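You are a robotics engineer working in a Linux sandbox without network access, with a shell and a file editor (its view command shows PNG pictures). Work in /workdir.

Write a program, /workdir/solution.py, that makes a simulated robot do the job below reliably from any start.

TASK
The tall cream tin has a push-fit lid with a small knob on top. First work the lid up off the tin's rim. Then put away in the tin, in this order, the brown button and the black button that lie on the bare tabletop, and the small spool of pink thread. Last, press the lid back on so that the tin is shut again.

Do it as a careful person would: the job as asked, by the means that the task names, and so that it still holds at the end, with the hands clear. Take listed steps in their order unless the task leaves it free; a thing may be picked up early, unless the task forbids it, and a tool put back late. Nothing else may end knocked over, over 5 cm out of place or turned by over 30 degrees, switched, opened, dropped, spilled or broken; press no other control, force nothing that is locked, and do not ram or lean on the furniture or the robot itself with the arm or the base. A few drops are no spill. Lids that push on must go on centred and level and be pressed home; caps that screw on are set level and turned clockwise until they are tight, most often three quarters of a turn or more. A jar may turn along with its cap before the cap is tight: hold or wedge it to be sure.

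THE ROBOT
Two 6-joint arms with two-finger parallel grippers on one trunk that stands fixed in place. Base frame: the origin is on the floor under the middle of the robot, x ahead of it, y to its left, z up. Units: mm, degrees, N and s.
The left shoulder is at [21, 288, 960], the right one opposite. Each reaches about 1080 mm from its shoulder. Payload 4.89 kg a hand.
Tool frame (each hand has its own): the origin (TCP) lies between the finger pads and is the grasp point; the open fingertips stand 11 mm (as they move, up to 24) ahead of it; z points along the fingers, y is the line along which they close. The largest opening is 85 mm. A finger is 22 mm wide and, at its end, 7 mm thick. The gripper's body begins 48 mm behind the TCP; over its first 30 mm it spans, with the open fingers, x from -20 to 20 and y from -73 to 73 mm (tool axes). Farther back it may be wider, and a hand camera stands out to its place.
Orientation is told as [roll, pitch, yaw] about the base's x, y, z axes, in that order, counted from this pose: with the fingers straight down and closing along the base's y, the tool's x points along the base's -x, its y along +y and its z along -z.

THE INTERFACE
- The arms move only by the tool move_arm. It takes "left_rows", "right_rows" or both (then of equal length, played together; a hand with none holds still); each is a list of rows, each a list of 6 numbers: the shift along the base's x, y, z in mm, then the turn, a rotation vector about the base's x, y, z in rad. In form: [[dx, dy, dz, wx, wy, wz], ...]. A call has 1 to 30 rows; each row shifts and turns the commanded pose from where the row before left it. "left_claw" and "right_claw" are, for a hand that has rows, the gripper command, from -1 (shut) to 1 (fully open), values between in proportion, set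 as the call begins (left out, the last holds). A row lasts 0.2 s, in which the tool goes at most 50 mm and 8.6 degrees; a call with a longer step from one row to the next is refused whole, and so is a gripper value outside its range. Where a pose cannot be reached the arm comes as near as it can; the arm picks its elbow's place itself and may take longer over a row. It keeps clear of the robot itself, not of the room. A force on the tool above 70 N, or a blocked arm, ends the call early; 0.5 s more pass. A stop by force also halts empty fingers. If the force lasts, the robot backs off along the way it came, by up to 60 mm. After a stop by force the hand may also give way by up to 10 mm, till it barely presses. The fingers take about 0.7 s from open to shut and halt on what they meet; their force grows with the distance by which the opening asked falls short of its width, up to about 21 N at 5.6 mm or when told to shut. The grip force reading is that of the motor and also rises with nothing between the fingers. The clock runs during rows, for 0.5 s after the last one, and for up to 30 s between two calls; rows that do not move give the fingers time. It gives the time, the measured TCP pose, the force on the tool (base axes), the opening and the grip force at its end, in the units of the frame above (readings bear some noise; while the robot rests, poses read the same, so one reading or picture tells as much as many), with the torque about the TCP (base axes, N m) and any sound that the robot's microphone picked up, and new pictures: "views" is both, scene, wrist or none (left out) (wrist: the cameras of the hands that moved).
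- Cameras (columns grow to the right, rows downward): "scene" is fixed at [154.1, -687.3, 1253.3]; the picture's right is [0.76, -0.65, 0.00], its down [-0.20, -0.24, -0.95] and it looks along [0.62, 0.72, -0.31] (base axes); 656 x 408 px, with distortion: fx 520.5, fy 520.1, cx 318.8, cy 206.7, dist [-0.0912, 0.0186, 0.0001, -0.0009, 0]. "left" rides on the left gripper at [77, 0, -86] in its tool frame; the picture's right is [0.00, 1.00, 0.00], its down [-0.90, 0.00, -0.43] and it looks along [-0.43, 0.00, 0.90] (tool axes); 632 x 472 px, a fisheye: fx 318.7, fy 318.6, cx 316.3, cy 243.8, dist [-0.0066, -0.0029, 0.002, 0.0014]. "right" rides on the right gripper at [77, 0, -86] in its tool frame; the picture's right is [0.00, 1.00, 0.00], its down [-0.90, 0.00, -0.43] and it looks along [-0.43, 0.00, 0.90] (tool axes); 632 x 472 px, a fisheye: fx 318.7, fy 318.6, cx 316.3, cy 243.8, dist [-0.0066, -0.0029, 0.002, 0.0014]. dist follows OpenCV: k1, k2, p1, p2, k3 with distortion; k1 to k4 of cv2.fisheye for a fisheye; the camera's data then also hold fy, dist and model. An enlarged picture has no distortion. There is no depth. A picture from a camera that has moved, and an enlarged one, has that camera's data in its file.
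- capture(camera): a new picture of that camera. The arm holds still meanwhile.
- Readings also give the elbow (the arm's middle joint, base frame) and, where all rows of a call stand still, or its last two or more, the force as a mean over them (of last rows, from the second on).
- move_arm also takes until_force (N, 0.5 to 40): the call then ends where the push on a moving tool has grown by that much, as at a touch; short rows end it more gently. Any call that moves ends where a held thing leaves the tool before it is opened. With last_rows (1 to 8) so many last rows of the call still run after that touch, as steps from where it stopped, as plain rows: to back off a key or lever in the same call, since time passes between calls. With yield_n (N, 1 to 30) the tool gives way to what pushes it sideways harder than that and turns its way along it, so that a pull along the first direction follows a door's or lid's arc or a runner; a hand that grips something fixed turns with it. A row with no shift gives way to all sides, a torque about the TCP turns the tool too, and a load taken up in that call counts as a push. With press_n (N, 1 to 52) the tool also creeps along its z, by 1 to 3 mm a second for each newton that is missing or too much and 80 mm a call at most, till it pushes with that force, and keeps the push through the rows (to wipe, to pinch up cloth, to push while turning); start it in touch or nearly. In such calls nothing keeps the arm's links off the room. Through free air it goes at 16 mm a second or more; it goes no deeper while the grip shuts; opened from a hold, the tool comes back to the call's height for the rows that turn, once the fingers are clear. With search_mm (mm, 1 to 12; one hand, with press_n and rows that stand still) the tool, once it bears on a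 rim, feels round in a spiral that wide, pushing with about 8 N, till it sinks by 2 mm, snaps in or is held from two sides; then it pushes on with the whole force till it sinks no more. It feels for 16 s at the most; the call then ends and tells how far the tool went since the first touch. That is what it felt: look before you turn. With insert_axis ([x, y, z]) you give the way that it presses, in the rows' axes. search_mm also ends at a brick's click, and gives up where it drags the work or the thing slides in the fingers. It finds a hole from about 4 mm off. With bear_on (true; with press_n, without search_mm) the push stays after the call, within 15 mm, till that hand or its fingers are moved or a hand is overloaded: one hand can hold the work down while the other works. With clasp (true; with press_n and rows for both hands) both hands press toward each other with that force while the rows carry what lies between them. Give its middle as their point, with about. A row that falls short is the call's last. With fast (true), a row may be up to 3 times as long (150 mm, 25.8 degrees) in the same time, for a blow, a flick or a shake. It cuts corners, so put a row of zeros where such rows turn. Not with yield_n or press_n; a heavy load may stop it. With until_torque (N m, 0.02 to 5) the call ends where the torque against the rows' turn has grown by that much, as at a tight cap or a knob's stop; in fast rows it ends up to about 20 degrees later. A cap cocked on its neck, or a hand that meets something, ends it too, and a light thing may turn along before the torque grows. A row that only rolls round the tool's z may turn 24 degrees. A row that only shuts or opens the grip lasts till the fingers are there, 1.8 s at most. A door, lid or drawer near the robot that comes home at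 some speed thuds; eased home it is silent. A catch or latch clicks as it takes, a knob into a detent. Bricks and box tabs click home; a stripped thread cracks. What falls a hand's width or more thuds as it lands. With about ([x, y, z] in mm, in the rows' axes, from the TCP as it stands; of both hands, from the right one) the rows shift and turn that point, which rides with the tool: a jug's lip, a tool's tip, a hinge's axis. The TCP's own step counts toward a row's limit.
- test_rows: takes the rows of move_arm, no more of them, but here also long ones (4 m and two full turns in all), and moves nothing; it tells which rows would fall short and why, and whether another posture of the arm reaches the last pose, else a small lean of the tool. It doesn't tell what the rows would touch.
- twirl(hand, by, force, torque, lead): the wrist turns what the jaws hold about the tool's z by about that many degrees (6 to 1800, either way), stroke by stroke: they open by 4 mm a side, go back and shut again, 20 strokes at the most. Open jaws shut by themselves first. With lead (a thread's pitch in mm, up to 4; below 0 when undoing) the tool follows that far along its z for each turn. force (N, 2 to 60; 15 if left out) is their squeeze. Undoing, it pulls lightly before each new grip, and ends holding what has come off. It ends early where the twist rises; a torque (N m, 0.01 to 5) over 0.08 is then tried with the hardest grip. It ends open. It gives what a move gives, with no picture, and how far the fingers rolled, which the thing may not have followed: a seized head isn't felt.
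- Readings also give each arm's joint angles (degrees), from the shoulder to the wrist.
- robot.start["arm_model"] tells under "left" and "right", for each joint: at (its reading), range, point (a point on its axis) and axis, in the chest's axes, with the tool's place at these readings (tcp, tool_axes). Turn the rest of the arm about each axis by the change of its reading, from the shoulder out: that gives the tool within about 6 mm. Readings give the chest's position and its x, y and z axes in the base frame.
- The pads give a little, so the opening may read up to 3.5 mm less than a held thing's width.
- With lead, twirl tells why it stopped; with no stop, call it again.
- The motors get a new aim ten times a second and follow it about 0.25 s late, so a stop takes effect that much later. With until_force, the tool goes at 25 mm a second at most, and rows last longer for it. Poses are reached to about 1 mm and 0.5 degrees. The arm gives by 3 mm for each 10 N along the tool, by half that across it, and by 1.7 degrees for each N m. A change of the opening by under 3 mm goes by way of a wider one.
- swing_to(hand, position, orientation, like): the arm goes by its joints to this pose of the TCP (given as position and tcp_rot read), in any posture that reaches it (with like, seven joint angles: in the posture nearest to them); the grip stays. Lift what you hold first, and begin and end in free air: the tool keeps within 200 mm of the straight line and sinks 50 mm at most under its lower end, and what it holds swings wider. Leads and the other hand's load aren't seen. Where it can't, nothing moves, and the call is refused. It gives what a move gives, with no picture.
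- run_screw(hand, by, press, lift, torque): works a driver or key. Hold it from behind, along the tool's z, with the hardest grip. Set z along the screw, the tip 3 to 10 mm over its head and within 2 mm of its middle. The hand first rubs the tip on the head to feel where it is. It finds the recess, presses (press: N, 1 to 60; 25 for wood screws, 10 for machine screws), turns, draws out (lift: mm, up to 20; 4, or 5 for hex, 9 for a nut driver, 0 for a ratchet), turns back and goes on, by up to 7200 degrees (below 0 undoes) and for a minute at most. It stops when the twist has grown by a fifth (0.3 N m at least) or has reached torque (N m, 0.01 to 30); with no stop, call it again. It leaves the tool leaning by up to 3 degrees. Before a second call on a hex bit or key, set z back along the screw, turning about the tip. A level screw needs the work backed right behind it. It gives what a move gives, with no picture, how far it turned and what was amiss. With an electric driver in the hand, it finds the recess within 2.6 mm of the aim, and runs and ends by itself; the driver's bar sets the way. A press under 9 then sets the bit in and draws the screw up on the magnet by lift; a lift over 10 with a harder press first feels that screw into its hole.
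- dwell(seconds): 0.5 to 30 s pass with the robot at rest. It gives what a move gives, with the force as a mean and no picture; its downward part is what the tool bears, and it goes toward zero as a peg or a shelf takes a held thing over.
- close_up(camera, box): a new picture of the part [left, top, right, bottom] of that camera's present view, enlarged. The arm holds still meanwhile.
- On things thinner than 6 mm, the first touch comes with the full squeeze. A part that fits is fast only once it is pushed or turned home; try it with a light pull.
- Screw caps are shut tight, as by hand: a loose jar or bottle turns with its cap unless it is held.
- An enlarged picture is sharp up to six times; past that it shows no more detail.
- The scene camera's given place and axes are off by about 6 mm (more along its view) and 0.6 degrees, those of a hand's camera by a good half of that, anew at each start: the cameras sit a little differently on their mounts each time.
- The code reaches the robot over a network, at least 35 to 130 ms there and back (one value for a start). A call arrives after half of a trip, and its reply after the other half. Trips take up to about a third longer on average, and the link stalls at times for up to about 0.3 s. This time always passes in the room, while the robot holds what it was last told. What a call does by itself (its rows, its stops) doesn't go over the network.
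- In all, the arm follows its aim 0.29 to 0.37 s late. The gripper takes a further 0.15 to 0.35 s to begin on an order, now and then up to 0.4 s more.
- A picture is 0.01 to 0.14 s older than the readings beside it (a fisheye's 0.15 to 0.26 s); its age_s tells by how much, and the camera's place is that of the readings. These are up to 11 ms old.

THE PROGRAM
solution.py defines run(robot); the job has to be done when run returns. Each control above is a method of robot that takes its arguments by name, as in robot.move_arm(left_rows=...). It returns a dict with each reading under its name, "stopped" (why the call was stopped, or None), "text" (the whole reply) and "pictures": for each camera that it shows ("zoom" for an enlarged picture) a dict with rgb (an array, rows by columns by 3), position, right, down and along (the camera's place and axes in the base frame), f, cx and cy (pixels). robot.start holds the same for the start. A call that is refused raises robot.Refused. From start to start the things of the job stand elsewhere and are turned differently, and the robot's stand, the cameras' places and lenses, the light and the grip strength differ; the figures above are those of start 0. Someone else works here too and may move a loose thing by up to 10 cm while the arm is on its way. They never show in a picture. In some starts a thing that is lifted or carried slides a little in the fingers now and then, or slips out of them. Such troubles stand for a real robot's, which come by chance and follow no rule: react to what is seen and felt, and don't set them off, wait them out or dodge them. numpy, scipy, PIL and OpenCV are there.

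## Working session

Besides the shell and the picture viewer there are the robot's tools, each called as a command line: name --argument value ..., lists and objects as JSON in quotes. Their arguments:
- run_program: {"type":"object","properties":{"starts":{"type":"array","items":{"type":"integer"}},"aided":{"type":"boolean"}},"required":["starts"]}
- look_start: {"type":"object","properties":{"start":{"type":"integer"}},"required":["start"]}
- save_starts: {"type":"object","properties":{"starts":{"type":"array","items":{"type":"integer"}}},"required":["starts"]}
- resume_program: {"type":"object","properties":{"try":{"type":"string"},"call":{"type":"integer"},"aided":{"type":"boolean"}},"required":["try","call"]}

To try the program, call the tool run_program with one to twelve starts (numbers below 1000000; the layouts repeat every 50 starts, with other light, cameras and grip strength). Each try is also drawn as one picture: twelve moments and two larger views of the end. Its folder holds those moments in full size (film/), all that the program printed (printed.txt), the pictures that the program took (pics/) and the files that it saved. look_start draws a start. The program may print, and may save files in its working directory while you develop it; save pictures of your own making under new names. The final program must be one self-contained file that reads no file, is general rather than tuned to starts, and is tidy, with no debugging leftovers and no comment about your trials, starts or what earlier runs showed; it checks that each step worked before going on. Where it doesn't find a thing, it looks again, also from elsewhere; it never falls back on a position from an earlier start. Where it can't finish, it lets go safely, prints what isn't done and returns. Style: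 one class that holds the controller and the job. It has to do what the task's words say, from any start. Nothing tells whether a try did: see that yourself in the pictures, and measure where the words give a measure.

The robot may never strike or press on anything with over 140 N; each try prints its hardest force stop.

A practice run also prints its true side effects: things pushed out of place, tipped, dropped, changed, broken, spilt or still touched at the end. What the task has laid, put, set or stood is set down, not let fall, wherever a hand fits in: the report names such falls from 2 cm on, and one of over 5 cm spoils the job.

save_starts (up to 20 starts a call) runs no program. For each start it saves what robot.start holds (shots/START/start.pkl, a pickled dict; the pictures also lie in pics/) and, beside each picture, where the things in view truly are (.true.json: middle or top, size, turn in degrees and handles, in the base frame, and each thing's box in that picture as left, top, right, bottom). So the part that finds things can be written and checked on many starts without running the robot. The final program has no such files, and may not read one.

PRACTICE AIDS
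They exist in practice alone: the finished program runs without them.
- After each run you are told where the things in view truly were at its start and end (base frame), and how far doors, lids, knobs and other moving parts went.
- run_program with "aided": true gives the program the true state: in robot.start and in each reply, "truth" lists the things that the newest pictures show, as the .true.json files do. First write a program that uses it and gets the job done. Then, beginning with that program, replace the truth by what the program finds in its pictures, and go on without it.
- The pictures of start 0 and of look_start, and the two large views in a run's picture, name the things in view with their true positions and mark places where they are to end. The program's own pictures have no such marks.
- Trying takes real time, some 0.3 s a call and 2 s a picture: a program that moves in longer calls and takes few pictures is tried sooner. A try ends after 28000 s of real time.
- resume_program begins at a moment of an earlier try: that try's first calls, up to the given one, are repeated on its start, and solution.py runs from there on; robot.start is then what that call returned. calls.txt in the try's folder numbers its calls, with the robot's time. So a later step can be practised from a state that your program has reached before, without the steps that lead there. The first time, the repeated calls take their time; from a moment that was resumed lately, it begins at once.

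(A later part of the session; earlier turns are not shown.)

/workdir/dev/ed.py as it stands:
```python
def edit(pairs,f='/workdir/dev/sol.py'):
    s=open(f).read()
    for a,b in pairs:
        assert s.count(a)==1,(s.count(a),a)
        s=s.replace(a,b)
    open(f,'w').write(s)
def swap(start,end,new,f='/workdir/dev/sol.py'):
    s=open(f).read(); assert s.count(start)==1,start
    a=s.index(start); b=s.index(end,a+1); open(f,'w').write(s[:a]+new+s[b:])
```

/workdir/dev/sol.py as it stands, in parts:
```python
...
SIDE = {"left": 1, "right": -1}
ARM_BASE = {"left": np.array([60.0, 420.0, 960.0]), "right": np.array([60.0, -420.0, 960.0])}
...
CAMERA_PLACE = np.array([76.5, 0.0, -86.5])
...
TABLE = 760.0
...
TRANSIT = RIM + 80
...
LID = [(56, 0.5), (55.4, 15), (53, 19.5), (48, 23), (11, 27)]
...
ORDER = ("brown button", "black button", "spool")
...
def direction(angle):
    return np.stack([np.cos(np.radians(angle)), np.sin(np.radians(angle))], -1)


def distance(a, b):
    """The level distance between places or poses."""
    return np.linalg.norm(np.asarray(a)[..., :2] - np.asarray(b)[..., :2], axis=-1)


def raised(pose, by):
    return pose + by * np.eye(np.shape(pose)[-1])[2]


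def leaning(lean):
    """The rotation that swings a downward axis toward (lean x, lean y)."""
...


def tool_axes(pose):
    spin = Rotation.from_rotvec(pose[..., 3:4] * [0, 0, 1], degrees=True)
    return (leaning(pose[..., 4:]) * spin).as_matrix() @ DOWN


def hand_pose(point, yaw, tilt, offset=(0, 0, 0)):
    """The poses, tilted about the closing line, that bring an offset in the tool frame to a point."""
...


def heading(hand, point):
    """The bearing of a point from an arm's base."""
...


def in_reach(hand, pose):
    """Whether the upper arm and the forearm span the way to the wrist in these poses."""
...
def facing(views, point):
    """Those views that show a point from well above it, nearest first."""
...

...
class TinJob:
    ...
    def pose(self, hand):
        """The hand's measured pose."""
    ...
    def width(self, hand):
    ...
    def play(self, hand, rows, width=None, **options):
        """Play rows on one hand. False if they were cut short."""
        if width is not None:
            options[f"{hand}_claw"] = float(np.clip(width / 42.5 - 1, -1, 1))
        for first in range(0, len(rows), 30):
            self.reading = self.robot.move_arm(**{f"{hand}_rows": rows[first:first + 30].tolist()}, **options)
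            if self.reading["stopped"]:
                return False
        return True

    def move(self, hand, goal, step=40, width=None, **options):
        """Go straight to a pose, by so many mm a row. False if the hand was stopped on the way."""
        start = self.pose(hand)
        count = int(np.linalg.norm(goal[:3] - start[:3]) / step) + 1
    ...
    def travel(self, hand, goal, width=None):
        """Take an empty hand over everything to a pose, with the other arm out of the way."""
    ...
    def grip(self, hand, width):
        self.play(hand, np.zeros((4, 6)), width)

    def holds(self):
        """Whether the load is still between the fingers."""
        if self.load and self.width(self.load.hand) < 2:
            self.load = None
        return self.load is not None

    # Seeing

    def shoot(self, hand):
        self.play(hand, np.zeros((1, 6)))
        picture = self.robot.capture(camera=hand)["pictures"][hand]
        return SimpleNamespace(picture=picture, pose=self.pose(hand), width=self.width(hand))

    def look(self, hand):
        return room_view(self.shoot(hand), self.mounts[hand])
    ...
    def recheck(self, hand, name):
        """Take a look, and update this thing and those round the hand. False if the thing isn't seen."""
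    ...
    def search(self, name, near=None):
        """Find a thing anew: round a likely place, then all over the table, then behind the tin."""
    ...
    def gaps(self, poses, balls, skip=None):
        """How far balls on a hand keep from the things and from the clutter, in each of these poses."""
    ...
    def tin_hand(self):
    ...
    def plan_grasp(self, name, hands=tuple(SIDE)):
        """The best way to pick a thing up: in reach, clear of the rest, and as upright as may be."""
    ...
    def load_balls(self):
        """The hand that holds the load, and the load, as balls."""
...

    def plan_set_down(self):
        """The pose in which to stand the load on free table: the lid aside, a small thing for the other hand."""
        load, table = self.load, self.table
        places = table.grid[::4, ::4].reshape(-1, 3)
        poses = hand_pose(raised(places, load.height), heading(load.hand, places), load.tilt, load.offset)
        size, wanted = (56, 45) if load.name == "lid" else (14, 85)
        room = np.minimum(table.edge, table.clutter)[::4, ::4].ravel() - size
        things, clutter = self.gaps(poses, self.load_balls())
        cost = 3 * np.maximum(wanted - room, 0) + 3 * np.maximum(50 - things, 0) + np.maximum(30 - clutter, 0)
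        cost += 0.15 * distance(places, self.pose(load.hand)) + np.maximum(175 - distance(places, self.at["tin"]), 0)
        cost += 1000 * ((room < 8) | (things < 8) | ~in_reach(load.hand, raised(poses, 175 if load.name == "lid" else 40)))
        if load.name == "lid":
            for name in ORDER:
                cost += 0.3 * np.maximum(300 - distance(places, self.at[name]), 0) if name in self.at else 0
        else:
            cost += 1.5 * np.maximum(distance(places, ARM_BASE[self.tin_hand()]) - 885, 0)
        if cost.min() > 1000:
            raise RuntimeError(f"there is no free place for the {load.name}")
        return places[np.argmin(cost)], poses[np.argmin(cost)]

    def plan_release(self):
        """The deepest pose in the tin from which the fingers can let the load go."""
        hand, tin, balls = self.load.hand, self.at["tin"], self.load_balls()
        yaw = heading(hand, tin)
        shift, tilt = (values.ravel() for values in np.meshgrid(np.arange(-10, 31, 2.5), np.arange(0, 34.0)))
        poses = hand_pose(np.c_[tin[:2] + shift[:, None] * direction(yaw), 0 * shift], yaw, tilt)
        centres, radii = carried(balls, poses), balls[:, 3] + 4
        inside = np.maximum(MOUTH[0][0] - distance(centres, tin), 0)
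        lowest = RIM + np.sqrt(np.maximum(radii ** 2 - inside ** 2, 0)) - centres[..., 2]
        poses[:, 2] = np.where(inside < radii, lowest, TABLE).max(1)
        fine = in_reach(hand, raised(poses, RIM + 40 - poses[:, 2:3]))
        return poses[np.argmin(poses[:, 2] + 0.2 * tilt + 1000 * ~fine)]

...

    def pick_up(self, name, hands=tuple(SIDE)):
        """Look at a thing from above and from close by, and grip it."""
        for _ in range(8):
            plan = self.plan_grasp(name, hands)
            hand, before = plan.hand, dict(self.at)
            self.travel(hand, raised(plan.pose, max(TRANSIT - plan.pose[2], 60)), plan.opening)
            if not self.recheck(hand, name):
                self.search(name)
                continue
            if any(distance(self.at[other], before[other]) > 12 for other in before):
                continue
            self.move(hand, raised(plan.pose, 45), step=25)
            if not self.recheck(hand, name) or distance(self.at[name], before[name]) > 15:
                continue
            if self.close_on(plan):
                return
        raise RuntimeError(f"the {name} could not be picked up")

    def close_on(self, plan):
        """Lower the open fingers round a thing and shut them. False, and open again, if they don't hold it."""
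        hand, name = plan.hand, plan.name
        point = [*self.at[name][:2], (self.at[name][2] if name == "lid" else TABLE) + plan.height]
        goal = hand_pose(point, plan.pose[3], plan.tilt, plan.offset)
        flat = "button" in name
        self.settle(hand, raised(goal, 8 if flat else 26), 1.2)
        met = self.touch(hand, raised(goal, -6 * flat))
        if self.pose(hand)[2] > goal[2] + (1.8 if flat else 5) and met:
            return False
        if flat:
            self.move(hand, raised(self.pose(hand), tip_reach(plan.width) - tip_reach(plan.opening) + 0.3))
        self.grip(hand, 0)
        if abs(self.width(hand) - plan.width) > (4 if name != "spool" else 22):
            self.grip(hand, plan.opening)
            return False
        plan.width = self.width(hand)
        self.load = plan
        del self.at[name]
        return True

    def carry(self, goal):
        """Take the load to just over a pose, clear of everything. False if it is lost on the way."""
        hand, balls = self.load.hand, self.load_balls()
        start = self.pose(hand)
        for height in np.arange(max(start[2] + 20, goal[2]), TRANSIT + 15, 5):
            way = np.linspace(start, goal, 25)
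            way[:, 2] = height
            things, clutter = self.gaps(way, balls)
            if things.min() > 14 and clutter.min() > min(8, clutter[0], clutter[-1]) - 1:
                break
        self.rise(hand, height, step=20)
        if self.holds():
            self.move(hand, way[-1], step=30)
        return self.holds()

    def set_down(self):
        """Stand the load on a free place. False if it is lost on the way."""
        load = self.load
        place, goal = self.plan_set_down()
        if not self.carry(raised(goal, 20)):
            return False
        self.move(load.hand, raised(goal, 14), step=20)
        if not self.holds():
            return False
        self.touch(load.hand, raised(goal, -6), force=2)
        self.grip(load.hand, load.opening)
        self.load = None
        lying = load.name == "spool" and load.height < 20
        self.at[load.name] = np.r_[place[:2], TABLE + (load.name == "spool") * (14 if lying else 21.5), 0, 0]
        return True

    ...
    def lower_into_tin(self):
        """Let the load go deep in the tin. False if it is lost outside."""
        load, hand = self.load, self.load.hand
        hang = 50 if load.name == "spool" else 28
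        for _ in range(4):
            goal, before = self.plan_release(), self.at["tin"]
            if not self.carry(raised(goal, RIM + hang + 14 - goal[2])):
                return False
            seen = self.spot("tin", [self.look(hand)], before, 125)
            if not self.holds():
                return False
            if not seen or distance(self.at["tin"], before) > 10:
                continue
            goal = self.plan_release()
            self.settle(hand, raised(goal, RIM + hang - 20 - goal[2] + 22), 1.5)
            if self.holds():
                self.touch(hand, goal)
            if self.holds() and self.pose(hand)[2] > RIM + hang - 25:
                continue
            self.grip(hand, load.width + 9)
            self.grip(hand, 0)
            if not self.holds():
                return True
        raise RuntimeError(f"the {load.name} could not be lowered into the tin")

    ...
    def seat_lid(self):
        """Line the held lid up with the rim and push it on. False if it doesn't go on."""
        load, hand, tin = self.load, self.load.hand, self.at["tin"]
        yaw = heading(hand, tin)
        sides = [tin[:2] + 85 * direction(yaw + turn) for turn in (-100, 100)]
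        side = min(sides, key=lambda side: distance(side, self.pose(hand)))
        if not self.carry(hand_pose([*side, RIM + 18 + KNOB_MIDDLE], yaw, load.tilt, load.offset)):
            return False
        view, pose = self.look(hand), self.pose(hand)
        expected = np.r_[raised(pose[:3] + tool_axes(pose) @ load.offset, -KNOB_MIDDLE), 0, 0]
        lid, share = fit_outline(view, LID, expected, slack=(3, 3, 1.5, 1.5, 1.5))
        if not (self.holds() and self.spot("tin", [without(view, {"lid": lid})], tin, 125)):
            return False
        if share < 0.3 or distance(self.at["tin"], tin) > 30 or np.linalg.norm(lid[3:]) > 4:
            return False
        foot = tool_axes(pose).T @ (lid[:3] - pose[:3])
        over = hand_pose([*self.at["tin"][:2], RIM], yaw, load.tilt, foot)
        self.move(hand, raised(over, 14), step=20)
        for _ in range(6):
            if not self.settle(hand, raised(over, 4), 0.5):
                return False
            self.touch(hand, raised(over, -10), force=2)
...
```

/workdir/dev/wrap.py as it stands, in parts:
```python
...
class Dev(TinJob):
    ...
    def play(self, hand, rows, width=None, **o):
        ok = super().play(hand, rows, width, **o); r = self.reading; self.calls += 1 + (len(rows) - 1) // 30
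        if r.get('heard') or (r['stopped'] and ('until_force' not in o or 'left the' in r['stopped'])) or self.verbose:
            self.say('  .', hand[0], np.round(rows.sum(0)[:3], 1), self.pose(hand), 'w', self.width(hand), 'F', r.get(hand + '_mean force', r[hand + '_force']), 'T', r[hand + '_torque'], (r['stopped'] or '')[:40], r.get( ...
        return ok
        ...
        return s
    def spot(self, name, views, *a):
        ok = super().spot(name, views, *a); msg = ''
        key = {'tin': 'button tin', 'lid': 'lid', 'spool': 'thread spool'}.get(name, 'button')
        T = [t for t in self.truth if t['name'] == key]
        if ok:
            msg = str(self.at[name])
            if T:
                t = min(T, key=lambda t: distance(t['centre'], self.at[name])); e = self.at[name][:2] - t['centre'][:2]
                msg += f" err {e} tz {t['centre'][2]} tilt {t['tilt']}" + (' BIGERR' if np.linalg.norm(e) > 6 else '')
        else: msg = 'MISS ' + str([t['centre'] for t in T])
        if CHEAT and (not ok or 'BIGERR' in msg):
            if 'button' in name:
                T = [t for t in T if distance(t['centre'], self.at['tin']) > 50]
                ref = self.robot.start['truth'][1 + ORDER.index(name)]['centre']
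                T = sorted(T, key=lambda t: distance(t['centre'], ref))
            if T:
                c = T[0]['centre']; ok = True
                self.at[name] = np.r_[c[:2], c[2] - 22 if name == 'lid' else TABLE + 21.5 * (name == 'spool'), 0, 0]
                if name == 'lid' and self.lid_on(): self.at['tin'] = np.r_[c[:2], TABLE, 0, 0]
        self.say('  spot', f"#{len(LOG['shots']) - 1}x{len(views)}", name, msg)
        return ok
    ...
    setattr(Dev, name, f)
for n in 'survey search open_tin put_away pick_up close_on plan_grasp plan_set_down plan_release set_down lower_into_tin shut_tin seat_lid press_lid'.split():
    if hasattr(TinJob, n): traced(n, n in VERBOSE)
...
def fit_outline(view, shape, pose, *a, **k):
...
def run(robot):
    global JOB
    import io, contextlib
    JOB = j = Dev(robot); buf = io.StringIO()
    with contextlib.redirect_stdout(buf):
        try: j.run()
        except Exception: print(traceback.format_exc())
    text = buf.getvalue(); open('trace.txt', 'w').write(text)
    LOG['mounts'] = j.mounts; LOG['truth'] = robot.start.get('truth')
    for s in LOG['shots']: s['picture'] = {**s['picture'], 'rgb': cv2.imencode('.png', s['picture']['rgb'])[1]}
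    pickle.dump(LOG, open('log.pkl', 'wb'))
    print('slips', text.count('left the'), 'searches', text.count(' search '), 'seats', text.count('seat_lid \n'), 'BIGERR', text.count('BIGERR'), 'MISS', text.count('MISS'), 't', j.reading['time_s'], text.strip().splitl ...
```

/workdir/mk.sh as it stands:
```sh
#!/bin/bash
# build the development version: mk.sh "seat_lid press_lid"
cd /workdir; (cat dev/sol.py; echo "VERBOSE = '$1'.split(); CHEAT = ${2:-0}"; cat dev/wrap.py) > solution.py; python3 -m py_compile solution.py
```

```bash
cd /workdir; cat > /tmp/e1.py <<'E'
from ed import *
swap('    def holds(self):','    # Seeing','''    def holds(self):
        """Whether the load is still between the fingers."""
        if self.load and self.width(self.load.hand) < self.load.width - 3:
            self.grip(self.load.hand, 0)
            self.load.width = self.width(self.load.hand)
            if self.load.width < 2:
                self.load = None
        return self.load is not None

''')
swap('    def plan_set_down(self):','    def plan_release(self):','''    def free_places(self, size, wanted, lift):
        """Places on the table, the poses that bring the load there, and how cramped each place is."""
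        load, table = self.load, self.table
        places = table.grid[::4, ::4].reshape(-1, 3)
        poses = hand_pose(raised(places, load.height), heading(load.hand, places), load.tilt, load.offset)
        room = np.minimum(table.edge, table.clutter + 25 * (load.name != "lid"))[::4, ::4].ravel() - size
        things, clutter = self.gaps(poses, self.load_balls())
        cost = 3 * np.maximum(wanted - room, 0) + 3 * np.maximum(40 - things, 0) + np.maximum(30 - clutter, 0)
        cost += 0.15 * distance(places, self.pose(load.hand))
        cost += 1000 * ((room < 8) | (things < 16) | (clutter < 4) | ~in_reach(load.hand, raised(poses, lift)))
        return places, poses, cost

    def plan_set_down(self):
        """The pose in which to stand the load on free table: the lid aside, a small thing for the other hand."""
        name = self.load.name
        if name == "lid":
            places, poses, cost = self.free_places(56, 45, 175)
            for other in set(ORDER) & set(self.at):
                cost += 0.3 * np.maximum(300 - distance(places, self.at[other]), 0)
        else:
            places, poses, cost = self.free_places(14, 85, 40)
            cost += 1.5 * np.maximum(distance(places, ARM_BASE[self.tin_hand()]) - 885, 0)
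        cost += np.maximum(175 - distance(places, self.at["tin"]), 0)
        if cost.min() > 1000:
            raise RuntimeError(f"there is no free place for the {name}")
        return places[np.argmin(cost)], poses[np.argmin(cost)]

    def plan_lift(self):
        """The pose beside the tin, well in from the table's edge, from which to lift the load over the rim."""
        places, poses, cost = self.free_places(14, 130, 30)
        cost += 0.8 * distance(places, self.at["tin"])
        return poses[np.argmin(cost)] if cost.min() < 1000 else self.load.pose

''')
swap('    def pick_up(self, name','    def close_on(self, plan):','''    def pick_up(self, name, hands=tuple(SIDE)):
        """Look at a thing from above and from close by, and grip it."""
        for _ in range(8):
            plan = self.go_above(name, hands)
            if not self.recheck(plan.hand, name):
                self.search(name)
                continue
            plan, before = self.go_above(name, hands), dict(self.at)
            self.move(plan.hand, raised(plan.pose, 45), step=25)
            if self.recheck(plan.hand, name) and all(alike(self.at[other], before[other]) for other in before):
                if self.close_on(plan):
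                    return
        raise RuntimeError(f"the {name} could not be picked up")

    def go_above(self, name, hands):
        plan = self.plan_grasp(name, hands)
        self.travel(plan.hand, raised(plan.pose, max(TRANSIT - plan.pose[2], 60)), plan.opening)
        return plan

''')
edit([('''def tool_axes(pose):''','''def alike(a, b):
    """Whether two poses of a thing are about the same."""
    return distance(a, b) < 15 and abs(leaning(a[3:]).apply([0, 0, 1]) @ leaning(b[3:]).apply([0, 0, 1])) > 0.96


def tool_axes(pose):'''),
('np.arange(max(start[2] + 20, goal[2]), TRANSIT + 15, 5)','np.arange(max(start[2], self.load.pose[2] + 28, goal[2]), TRANSIT + 30, 5)'),
('''        if not self.carry(raised(goal, 20)):
            return False
        self.move(load.hand, raised(goal, 14), step=20)
''','''        if not self.carry(goal):
            return False
        self.move(load.hand, raised(goal, 22), step=25)
'''),
('''        lying = load.name == "spool" and load.height < 20
        self.at[load.name] = np.r_[place[:2], TABLE + (load.name == "spool") * (14 if lying else 21.5), 0, 0]
''','''        self.at[load.name] = np.r_[place[:2], TABLE + 21.5 * (load.name == "spool"), 0, 0]
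'''),
('''        hang = 50 if load.name == "spool" else 28
''','''        hang = 55 if load.name == "spool" else 28
        if not self.carry(self.plan_lift()):
            return False
'''),
('''            if not self.holds():
                return True
''','''            if not self.holds():
                self.look_into_tin(hand)
                return True
'''),
('''    def spot(self, name, views''','''    def look_into_tin(self, hand):
        """A view from right over the tin."""
        tin = self.at["tin"]
        self.travel(hand, hand_pose([*tin[:2], TRANSIT + 75], heading(hand, tin) + 100 * SIDE[hand], 0, CAMERA_PLACE), 85)
        return self.look(hand)

    def spot(self, name, views'''),
('85 * direction(yaw + turn) for turn in (-100, 100)','112 * direction(yaw + turn) for turn in (-100, 100)'),
('''        lid, share = fit_outline(view, LID, expected, slack=(3, 3, 1.5, 1.5, 1.5))''','''        lid, share = fit_outline(view, LID, expected, slack=(3, 3, 6, 1.5, 1.5))'''),
('np.linalg.norm(lid[3:]) > 4:','np.linalg.norm(lid[3:]) > 6:'),
('''                return True
            self.move(hand, raised(self.pose(hand), 4))
''','''                return True
            self.move(hand, raised(self.pose(hand), -1))
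            self.play(hand, np.zeros((4, 6)))
            self.move(hand, raised(self.pose(hand), 5))
'''),
])
edit([("text.count('left the')","text.count('the held')"),("'left the' in r","'the held' in r"),("plan_release set_down","plan_release plan_lift set_down"),
("else: msg = 'MISS ' + str([t['centre'] for t in T])","else: msg = ('MISS ' if name not in self.at or facing(views, self.at[name]) else 'unseen ') + str([t['centre'] for t in T])"),
],'dev/wrap.py')
E
PYTHONPATH=dev python3 /tmp/e1.py && ./mk.sh "open_tin close_on seat_lid press_lid lower_into_tin set_down" 1
```

```text
(no output)
```

run_program --starts '[1,2,4,5,6,9,10,11,12,13,14,15]' --aided true

```text
start 1: the program ran to its end; ended at 337 s after 219 calls; force stops 0; side effects: none; picture: runs/014_start1/film.png
truly, at the start (base frame, mm): button tin middle [911.0, -169.0, 827.0], turned 36.0 degrees; button middle [778.0, 42.0, 762.0], turned 36.0 degrees; button middle [948.0, 215.0, 762.0], turned 98.0 degrees; thread spool middle [912.0, 63.0, 781.0], turned 9.0 degrees; lid middle [911.0, -169.0, 903.0], turned 36.0 degrees
truly, at the end (base frame, mm): button tin middle [909.0, -168.0, 827.0], turned 36.0 degrees; thread spool middle [937.0, -159.0, 785.0], turned -27.0 degrees
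truly, parts that move: presser lever turns from 0 (shut) to 70 (open) degrees: -0 at the start, -0 to -0 on the way, -0 at the end; zip tape turns from 0 (shut) to 100 (open) degrees: 0.3 at the start, 0.3 to 0.3 on the way, 0.3 at the end; zip tape turns from 0 (shut) to 100 (open) degrees: 0 at the start, 0 to 0 on the way, 0 at the end; zip tape turns from 0 (shut) to 100 (open) degrees: 0.1 at the start, 0.1 to 0.1 on the way, 0.1 at the end; zip tape turns from 0 (shut) to 100 (open) degrees: 0.2 at the start, 0.2 to 0.2 on the way, 0.2 at the end; zip tape turns from 0 (shut) to 100 (open) degrees: -0 at the start, -0 to -0 on the way, -0 at the end; bobbin cover slides from 0 (shut) to 68 (open) mm: 0 at the start, 0 to 0 on the way, 0 at the end; thread tension nut turns from -150 (shut) to 150 (open) degrees: 0 at the start, 0 to 0 on the way, 0 at the end
slips 1 searches 1 seats 1 BIGERR 0 MISS 5 t 336.7 Done: both buttons and the spool are in the tin, and its lid is pressed home.

start 2: the program ran to its end; ended at 227 s after 164 calls; force stops 0; side effects: none; picture: runs/014_start2/film.png
truly, at the start (base frame, mm): button tin middle [774.0, -290.0, 827.0], turned -151.0 degrees; button middle [784.0, -165.0, 762.0], turned -83.0 degrees; button middle [866.0, -87.0, 762.0], turned 100.0 degrees; thread spool middle [834.0, 32.0, 781.0], turned -146.0 degrees; lid middle [774.0, -290.0, 903.0], turned -151.0 degrees
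truly, at the end (base frame, mm): button tin middle [774.0, -292.0, 827.0], turned -151.0 degrees; button middle [795.0, -280.0, 766.0], turned -100.0 degrees; button middle [805.0, -300.0, 766.0], turned 59.0 degrees; thread spool middle [769.0, -317.0, 778.0], turned 104.0 degrees; lid middle [774.0, -292.0, 903.0], turned -152.0 degrees
truly, parts that move: presser lever turns from 0 (shut) to 70 (open) degrees: -0 at the start, -0 to -0 on the way, -0 at the end; thread tension nut turns from -150 (shut) to 150 (open) degrees: 0 at the start, 0 to 0 on the way, 0 at the end; zip tape turns from 0 (shut) to 100 (open) degrees: 0.3 at the start, 0.3 to 0.3 on the way, 0.3 at the end; bobbin cover slides from 0 (shut) to 68 (open) mm: 0 at the start, 0 to 0 on the way, 0 at the end; needle bar slides from 0 (shut) to 23 (open) mm: 0 at the start, 0 to 0 on the way, 0 at the end; presser bar slides from 0 (shut) to 12 (open) mm: -0 at the start, -0 to -0 on the way, -0 at the end; sprung presser shoe slides from 0 (shut) to 6 (open) mm: -0 at the start, -0 to -0 on the way, -0 at the end; roller foot turns from 0 (shut) to 360 (open) degrees: 0 at the start, 0 to 0 on the way, 0 at the end
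slips 0 searches 0 seats 1 BIGERR 0 MISS 3 t 226.5 Done: both buttons and the spool are in the tin, and its lid is pressed home.

start 4: the program ran to its end; ended at 232 s after 156 calls; force stops 0; side effects: none; picture: runs/014_start4/film.png
truly, at the start (base frame, mm): button tin middle [870.0, -31.0, 827.0], turned 141.0 degrees; button middle [685.0, 140.0, 762.0], turned 49.0 degrees; button middle [652.0, 146.0, 762.0], turned 128.0 degrees; thread spool middle [746.0, 303.0, 781.0], turned 78.0 degrees
truly, at the end (base frame, mm): button tin middle [870.0, -30.0, 827.0], turned 140.0 degrees; button middle [903.0, -40.0, 766.0], turned 125.0 degrees; thread spool middle [876.0, -34.0, 789.0], turned 148.0 degrees
truly, parts that move: zip tape turns from 0 (shut) to 100 (open) degrees: 0.3 at the start, 0.3 to 0.3 on the way, 0.3 at the end; zip tape turns from 0 (shut) to 100 (open) degrees: 0.2 at the start, 0.2 to 0.2 on the way, 0.2 at the end; presser lever turns from 0 (shut) to 70 (open) degrees: -0 at the start, -0 to -0 on the way, -0 at the end; bobbin cover slides from 0 (shut) to 68 (open) mm: 0 at the start, 0 to 0 on the way, 0 at the end; needle bar slides from 0 (shut) to 23 (open) mm: 0 at the start, 0 to 0 on the way, 0 at the end; presser bar slides from 0 (shut) to 12 (open) mm: -0 at the start, -0 to -0 on the way, -0 at the end; sprung presser shoe slides from 0 (shut) to 6 (open) mm: -0 at the start, -0 to -0 on the way, -0 at the end; thread tension nut turns from -150 (shut) to 150 (open) degrees: 0 at the start, 0 to 0 on the way, 0 at the end
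slips 0 searches 0 seats 1 BIGERR 1 MISS 0 t 231.9 Done: both buttons and the spool are in the tin, and its lid is pressed home.

start 5: the program ran to its end; ended at 372 s after 268 calls; force stops 0; side effects: button tin was pushed out of place; picture: runs/014_start5/film.png
truly, at the start (base frame, mm): button tin middle [818.0, -24.0, 827.0], turned -110.0 degrees; button middle [771.0, 156.0, 762.0], turned -103.0 degrees; button middle [714.0, -60.0, 762.0], turned -159.0 degrees; thread spool middle [831.0, 268.0, 781.0], turned 78.0 degrees; lid middle [818.0, -24.0, 903.0], turned -110.0 degrees
truly, at the end (base frame, mm): button tin middle [838.0, -429.0, 827.0], turned -175.0 degrees; thread spool middle [821.0, -436.0, 778.0], turned 94.0 degrees
truly, parts that move: presser lever turns from 0 (shut) to 70 (open) degrees: -0 at the start, -0 to -0 on the way, -0 at the end; zip tape turns from 0 (shut) to 100 (open) degrees: 0.3 at the start, -0 to 0.3 on the way, 0.3 at the end; zip tape turns from 0 (shut) to 100 (open) degrees: 0.3 at the start, 0.3 to 0.3 on the way, 0.3 at the end; zip tape turns from 0 (shut) to 100 (open) degrees: 0.2 at the start, 0.2 to 0.2 on the way, 0.2 at the end; zip tape turns from 0 (shut) to 100 (open) degrees: -0.1 at the start, -0.1 to -0.1 on the way, -0.1 at the end; zip tape turns from 0 (shut) to 100 (open) degrees: -0 at the start, -0 to -0 on the way, -0 at the end; zip tape turns from 0 (shut) to 100 (open) degrees: 0 at the start, 0 to 0 on the way, 0 at the end; zip tape turns from 0 (shut) to 100 (open) degrees: -0 at the start, -0 to -0 on the way, -0 at the end
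slips 2 searches 2 seats 0 BIGERR 10 MISS 23 t 371.9 Stopped: the lid could not be picked up. Not done: press the lid on.

start 6: the program ran to its end; ended at 347 s after 223 calls; force stops 0; side effects: none; picture: runs/014_start6/film.png
truly, at the start (base frame, mm): button tin middle [980.0, -43.0, 827.0], turned -156.0 degrees; button middle [962.0, 115.0, 762.0], turned 57.0 degrees; button middle [876.0, 87.0, 762.0], turned -71.0 degrees; thread spool middle [789.0, 297.0, 781.0], turned -71.0 degrees
truly, at the end (base frame, mm): button tin middle [980.0, -42.0, 827.0], turned -156.0 degrees; thread spool middle [948.0, -47.0, 785.0], turned -140.0 degrees
truly, parts that move: presser lever turns from 0 (shut) to 70 (open) degrees: -0 at the start, -0 to -0 on the way, -0 at the end; thread tension nut turns from -150 (shut) to 150 (open) degrees: 0 at the start, 0 to 0 on the way, 0 at the end; zip tape turns from 0 (shut) to 100 (open) degrees: 0.3 at the start, 0.3 to 0.3 on the way, 0.3 at the end; zip tape turns from 0 (shut) to 100 (open) degrees: 0 at the start, 0 to 0 on the way, 0 at the end; zip tape turns from 0 (shut) to 100 (open) degrees: 0.1 at the start, 0.1 to 0.1 on the way, 0.1 at the end; zip tape turns from 0 (shut) to 100 (open) degrees: 0.2 at the start, 0.2 to 0.2 on the way, 0.2 at the end; zip tape turns from 0 (shut) to 100 (open) degrees: -0.1 at the start, -0.1 to -0.1 on the way, -0.1 at the end; zip tape turns from 0 (shut) to 100 (open) degrees: -0 at the start, -0 to -0 on the way, -0 at the end
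slips 0 searches 0 seats 1 BIGERR 0 MISS 6 t 346.8 Done: both buttons and the spool are in the tin, and its lid is pressed home.

start 9: the program ran to its end; ended at 307 s after 202 calls; force stops 0; side effects: none; picture: runs/014_start9/film.png
truly, at the start (base frame, mm): button tin middle [864.0, -188.0, 827.0], turned -157.0 degrees; button middle [805.0, 106.0, 762.0], turned 161.0 degrees; button middle [783.0, 25.0, 762.0], turned 36.0 degrees; thread spool middle [684.0, -1.0, 781.0], turned -110.0 degrees; lid middle [864.0, -188.0, 903.0], turned -157.0 degrees
truly, at the end (base frame, mm): button tin middle [865.0, -188.0, 827.0], turned -156.0 degrees; button middle [868.0, -190.0, 766.0], turned 140.0 degrees; button middle [873.0, -181.0, 769.0], turned 18.0 degrees; thread spool middle [876.0, -185.0, 780.0], turned -102.0 degrees
truly, parts that move: zip tape turns from 0 (shut) to 100 (open) degrees: 0.3 at the start, 0.3 to 0.3 on the way, 0.3 at the end; zip tape turns from 0 (shut) to 100 (open) degrees: 0.2 at the start, 0.2 to 0.2 on the way, 0.2 at the end; zip tape turns from 0 (shut) to 100 (open) degrees: -0.1 at the start, -0.1 to -0.1 on the way, -0.1 at the end; bobbin cover slides from 0 (shut) to 68 (open) mm: 0 at the start, 0 to 0 on the way, 0 at the end; needle bar slides from 0 (shut) to 23 (open) mm: 0 at the start, 0 to 0 on the way, 0 at the end; presser bar slides from 0 (shut) to 12 (open) mm: -0 at the start, -0 to -0 on the way, -0 at the end; presser lever turns from 0 (shut) to 70 (open) degrees: -0 at the start, -0 to -0 on the way, -0 at the end; thread tension nut turns from -150 (shut) to 150 (open) degrees: 0 at the start, 0 to 0 on the way, 0 at the end
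slips 2 searches 2 seats 1 BIGERR 0 MISS 6 t 306.6 Done: both buttons and the spool are in the tin, and its lid is pressed home.

start 10: the program ran to its end; ended at 316 s after 215 calls; force stops 0; side effects: none; picture: runs/014_start10/film.png
truly, at the start (base frame, mm): button tin middle [881.0, -173.0, 827.0], turned -171.0 degrees; button middle [905.0, 25.0, 762.0], turned -109.0 degrees; button middle [801.0, 96.0, 762.0], turned -105.0 degrees; thread spool middle [843.0, 319.0, 781.0], turned -6.0 degrees; lid middle [881.0, -173.0, 903.0], turned -171.0 degrees
truly, at the end (base frame, mm): button tin middle [881.0, -171.0, 827.0], turned -171.0 degrees; thread spool middle [889.0, -156.0, 778.0], turned -69.0 degrees
truly, parts that move: zip tape turns from 0 (shut) to 100 (open) degrees: 0.3 at the start, 0.3 to 0.3 on the way, 0.3 at the end; zip tape turns from 0 (shut) to 100 (open) degrees: 0 at the start, 0 to 0 on the way, 0 at the end; zip tape turns from 0 (shut) to 100 (open) degrees: 0.1 at the start, 0.1 to 0.1 on the way, 0.1 at the end; zip tape turns from 0 (shut) to 100 (open) degrees: 0.2 at the start, 0.2 to 0.2 on the way, 0.2 at the end; zip tape turns from 0 (shut) to 100 (open) degrees: -0.1 at the start, -0.1 to -0.1 on the way, -0.1 at the end; zip tape turns from 0 (shut) to 100 (open) degrees: -0 at the start, -0 to -0 on the way, -0 at the end; presser lever turns from 0 (shut) to 70 (open) degrees: -0 at the start, -0 to -0 on the way, -0 at the end; bobbin cover slides from 0 (shut) to 68 (open) mm: 0 at the start, 0 to 0 on the way, 0 at the end
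slips 1 searches 0 seats 1 BIGERR 0 MISS 6 t 316.0 Done: both buttons and the spool are in the tin, and its lid is pressed home.

start 11: the program ran to its end; ended at 271 s after 173 calls; force stops 0; side effects: none; picture: runs/014_start11/film.png
truly, at the start (base frame, mm): button tin middle [850.0, -152.0, 827.0], turned 172.0 degrees; button middle [854.0, -49.0, 762.0], turned 118.0 degrees; button middle [812.0, 70.0, 762.0], turned 172.0 degrees; thread spool middle [922.0, 127.0, 781.0], turned -62.0 degrees
truly, at the end (base frame, mm): button tin middle [850.0, -152.0, 827.0], turned 172.0 degrees; thread spool middle [869.0, -124.0, 785.0], turned -64.0 degrees
truly, parts that move: presser lever turns from 0 (shut) to 70 (open) degrees: -0 at the start, -0 to -0 on the way, -0 at the end; zip tape turns from 0 (shut) to 100 (open) degrees: 0.3 at the start, 0.3 to 0.3 on the way, 0.3 at the end; zip tape turns from 0 (shut) to 100 (open) degrees: 0.3 at the start, 0.3 to 0.3 on the way, 0.3 at the end; zip tape turns from 0 (shut) to 100 (open) degrees: 0 at the start, 0 to 0 on the way, 0 at the end; zip tape turns from 0 (shut) to 100 (open) degrees: 0.2 at the start, 0.2 to 0.2 on the way, 0.2 at the end; zip tape turns from 0 (shut) to 100 (open) degrees: 0.1 at the start, 0.1 to 0.1 on the way, 0.1 at the end; zip tape turns from 0 (shut) to 100 (open) degrees: -0.1 at the start, -0.1 to -0.1 on the way, -0.1 at the end; zip tape turns from 0 (shut) to 100 (open) degrees: -0 at the start, -0 to -0 on the way, -0 at the end
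slips 0 searches 0 seats 1 BIGERR 2 MISS 8 t 270.8 Done: both buttons and the spool are in the tin, and its lid is pressed home.

start 12: the program ran to its end; ended at 332 s after 213 calls; force stops 0; side effects: none; picture: runs/014_start12/film.png
truly, at the start (base frame, mm): button tin middle [897.0, -79.0, 827.0], turned 112.0 degrees; button middle [860.0, 166.0, 762.0], turned 35.0 degrees; button middle [927.0, 343.0, 762.0], turned 28.0 degrees; thread spool middle [781.0, 423.0, 781.0], turned -69.0 degrees
truly, at the end (base frame, mm): button tin middle [896.0, -79.0, 827.0], turned 112.0 degrees; thread spool middle [871.0, -83.0, 778.0], turned 156.0 degrees
truly, parts that move: presser lever turns from 0 (shut) to 70 (open) degrees: -0 at the start, -0 to -0 on the way, -0 at the end; thread tension nut turns from -150 (shut) to 150 (open) degrees: 0 at the start, 0 to 0 on the way, 0 at the end; bobbin cover slides from 0 (shut) to 68 (open) mm: 0 at the start, 0 to 0 on the way, 0 at the end; zip tape turns from 0 (shut) to 100 (open) degrees: 0.3 at the start, 0.3 to 0.3 on the way, 0.3 at the end; zip tape turns from 0 (shut) to 100 (open) degrees: 0.3 at the start, 0.3 to 0.3 on the way, 0.3 at the end; zip tape turns from 0 (shut) to 100 (open) degrees: 0 at the start, 0 to 0 on the way, 0 at the end; zip tape turns from 0 (shut) to 100 (open) degrees: 0.1 at the start, 0.1 to 0.1 on the way, 0.1 at the end; zip tape turns from 0 (shut) to 100 (open) degrees: 0.2 at the start, 0.2 to 0.2 on the way, 0.2 at the end
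slips 0 searches 0 seats 1 BIGERR 1 MISS 5 t 331.5 Done: both buttons and the spool are in the tin, and its lid is pressed home.

start 13: the program ran to its end; ended at 291 s after 203 calls; force stops 0; side effects: none; picture: runs/014_start13/film.png
truly, at the start (base frame, mm): button tin middle [830.0, -80.0, 827.0], turned -18.0 degrees; button middle [716.0, -50.0, 762.0], turned -75.0 degrees; button middle [837.0, 5.0, 762.0], turned 62.0 degrees; thread spool middle [714.0, 104.0, 781.0], turned 79.0 degrees; lid middle [830.0, -80.0, 903.0], turned -18.0 degrees
truly, at the end (base frame, mm): button tin middle [830.0, -78.0, 827.0], turned -18.0 degrees; button middle [819.0, -72.0, 768.0], turned 106.0 degrees; thread spool middle [818.0, -50.0, 778.0], turned -67.0 degrees
truly, parts that move: presser lever turns from 0 (shut) to 70 (open) degrees: -0 at the start, -0 to -0 on the way, -0 at the end; thread tension nut turns from -150 (shut) to 150 (open) degrees: 0 at the start, 0 to 0 on the way, 0 at the end; bobbin cover slides from 0 (shut) to 68 (open) mm: 0 at the start, 0 to 0 on the way, 0 at the end; zip tape turns from 0 (shut) to 100 (open) degrees: 0.3 at the start, 0.3 to 0.3 on the way, 0.3 at the end; zip tape turns from 0 (shut) to 100 (open) degrees: 0.3 at the start, 0.3 to 0.3 on the way, 0.3 at the end; zip tape turns from 0 (shut) to 100 (open) degrees: 0 at the start, 0 to 0 on the way, 0 at the end; zip tape turns from 0 (shut) to 100 (open) degrees: 0.1 at the start, 0.1 to 0.1 on the way, 0.1 at the end; zip tape turns from 0 (shut) to 100 (open) degrees: 0.2 at the start, 0.2 to 0.2 on the way, 0.2 at the end
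slips 1 searches 1 seats 1 BIGERR 2 MISS 4 t 290.8 Done: both buttons and the spool are in the tin, and its lid is pressed home.

start 14: the program ran to its end; ended at 269 s after 176 calls; force stops 0; side effects: none; picture: runs/014_start14/film.png
truly, at the start (base frame, mm): button tin middle [942.0, -202.0, 827.0], turned 136.0 degrees; button middle [898.0, 135.0, 762.0], turned -80.0 degrees; button middle [809.0, -73.0, 762.0], turned 83.0 degrees; thread spool middle [765.0, 103.0, 781.0], turned -117.0 degrees; lid middle [942.0, -202.0, 903.0], turned 136.0 degrees
truly, at the end (base frame, mm): button tin middle [943.0, -202.0, 827.0], turned 136.0 degrees; button middle [961.0, -199.0, 766.0], turned -98.0 degrees; button middle [964.0, -193.0, 769.0], turned 68.0 degrees; thread spool middle [932.0, -225.0, 778.0], turned 106.0 degrees
truly, parts that move: zip tape turns from 0 (shut) to 100 (open) degrees: 0.3 at the start, 0.3 to 0.3 on the way, 0.3 at the end; zip tape turns from 0 (shut) to 100 (open) degrees: 0 at the start, 0 to 0 on the way, 0 at the end; zip tape turns from 0 (shut) to 100 (open) degrees: 0.1 at the start, 0.1 to 0.1 on the way, 0.1 at the end; zip tape turns from 0 (shut) to 100 (open) degrees: 0.2 at the start, 0.2 to 0.2 on the way, 0.2 at the end; zip tape turns from 0 (shut) to 100 (open) degrees: -0 at the start, -0 to -0 on the way, -0 at the end; presser lever turns from 0 (shut) to 70 (open) degrees: -0 at the start, -0 to -0 on the way, -0 at the end; bobbin cover slides from 0 (shut) to 68 (open) mm: 0 at the start, 0 to 0 on the way, 0 at the end; thread tension nut turns from -150 (shut) to 150 (open) degrees: 0 at the start, 0 to 0 on the way, 0 at the end
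slips 0 searches 0 seats 1 BIGERR 0 MISS 3 t 269.1 Done: both buttons and the spool are in the tin, and its lid is pressed home.

start 15: the program ran to its end; ended at 229 s after 155 calls; force stops 0; side effects: none; picture: runs/014_start15/film.png
truly, at the start (base frame, mm): button tin middle [752.0, -124.0, 827.0], turned 123.0 degrees; button middle [859.0, -48.0, 762.0], turned -164.0 degrees; button middle [862.0, 299.0, 762.0], turned 16.0 degrees; thread spool middle [859.0, 34.0, 781.0], turned -152.0 degrees; lid middle [752.0, -124.0, 903.0], turned 123.0 degrees
truly, at the end (base frame, mm): button tin middle [752.0, -124.0, 827.0], turned 123.0 degrees; button middle [778.0, -128.0, 766.0], turned 138.0 degrees; button middle [752.0, -130.0, 766.0], turned -10.0 degrees; thread spool middle [719.0, -115.0, 785.0], turned -102.0 degrees
truly, parts that move: presser lever turns from 0 (shut) to 70 (open) degrees: -0 at the start, -0 to -0 on the way, -0 at the end; bobbin cover slides from 0 (shut) to 68 (open) mm: 0 at the start, 0 to 0 on the way, 0 at the end; thread tension nut turns from -150 (shut) to 150 (open) degrees: 0 at the start, 0 to 0 on the way, 0 at the end; zip tape turns from 0 (shut) to 100 (open) degrees: 0.3 at the start, -0 to 0.3 on the way, 0.3 at the end; zip tape turns from 0 (shut) to 100 (open) degrees: 0.3 at the start, 0.3 to 0.3 on the way, 0.3 at the end; zip tape turns from 0 (shut) to 100 (open) degrees: 0.2 at the start, 0.2 to 0.2 on the way, 0.2 at the end; zip tape turns from 0 (shut) to 100 (open) degrees: 0 at the start, 0 to 0 on the way, 0 at the end; zip tape turns from 0 (shut) to 100 (open) degrees: 0.1 at the start, 0.1 to 0.1 on the way, 0.1 at the end
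slips 0 searches 0 seats 1 BIGERR 1 MISS 5 t 229.4 Done: both buttons and the spool are in the tin, and its lid is pressed home.
```

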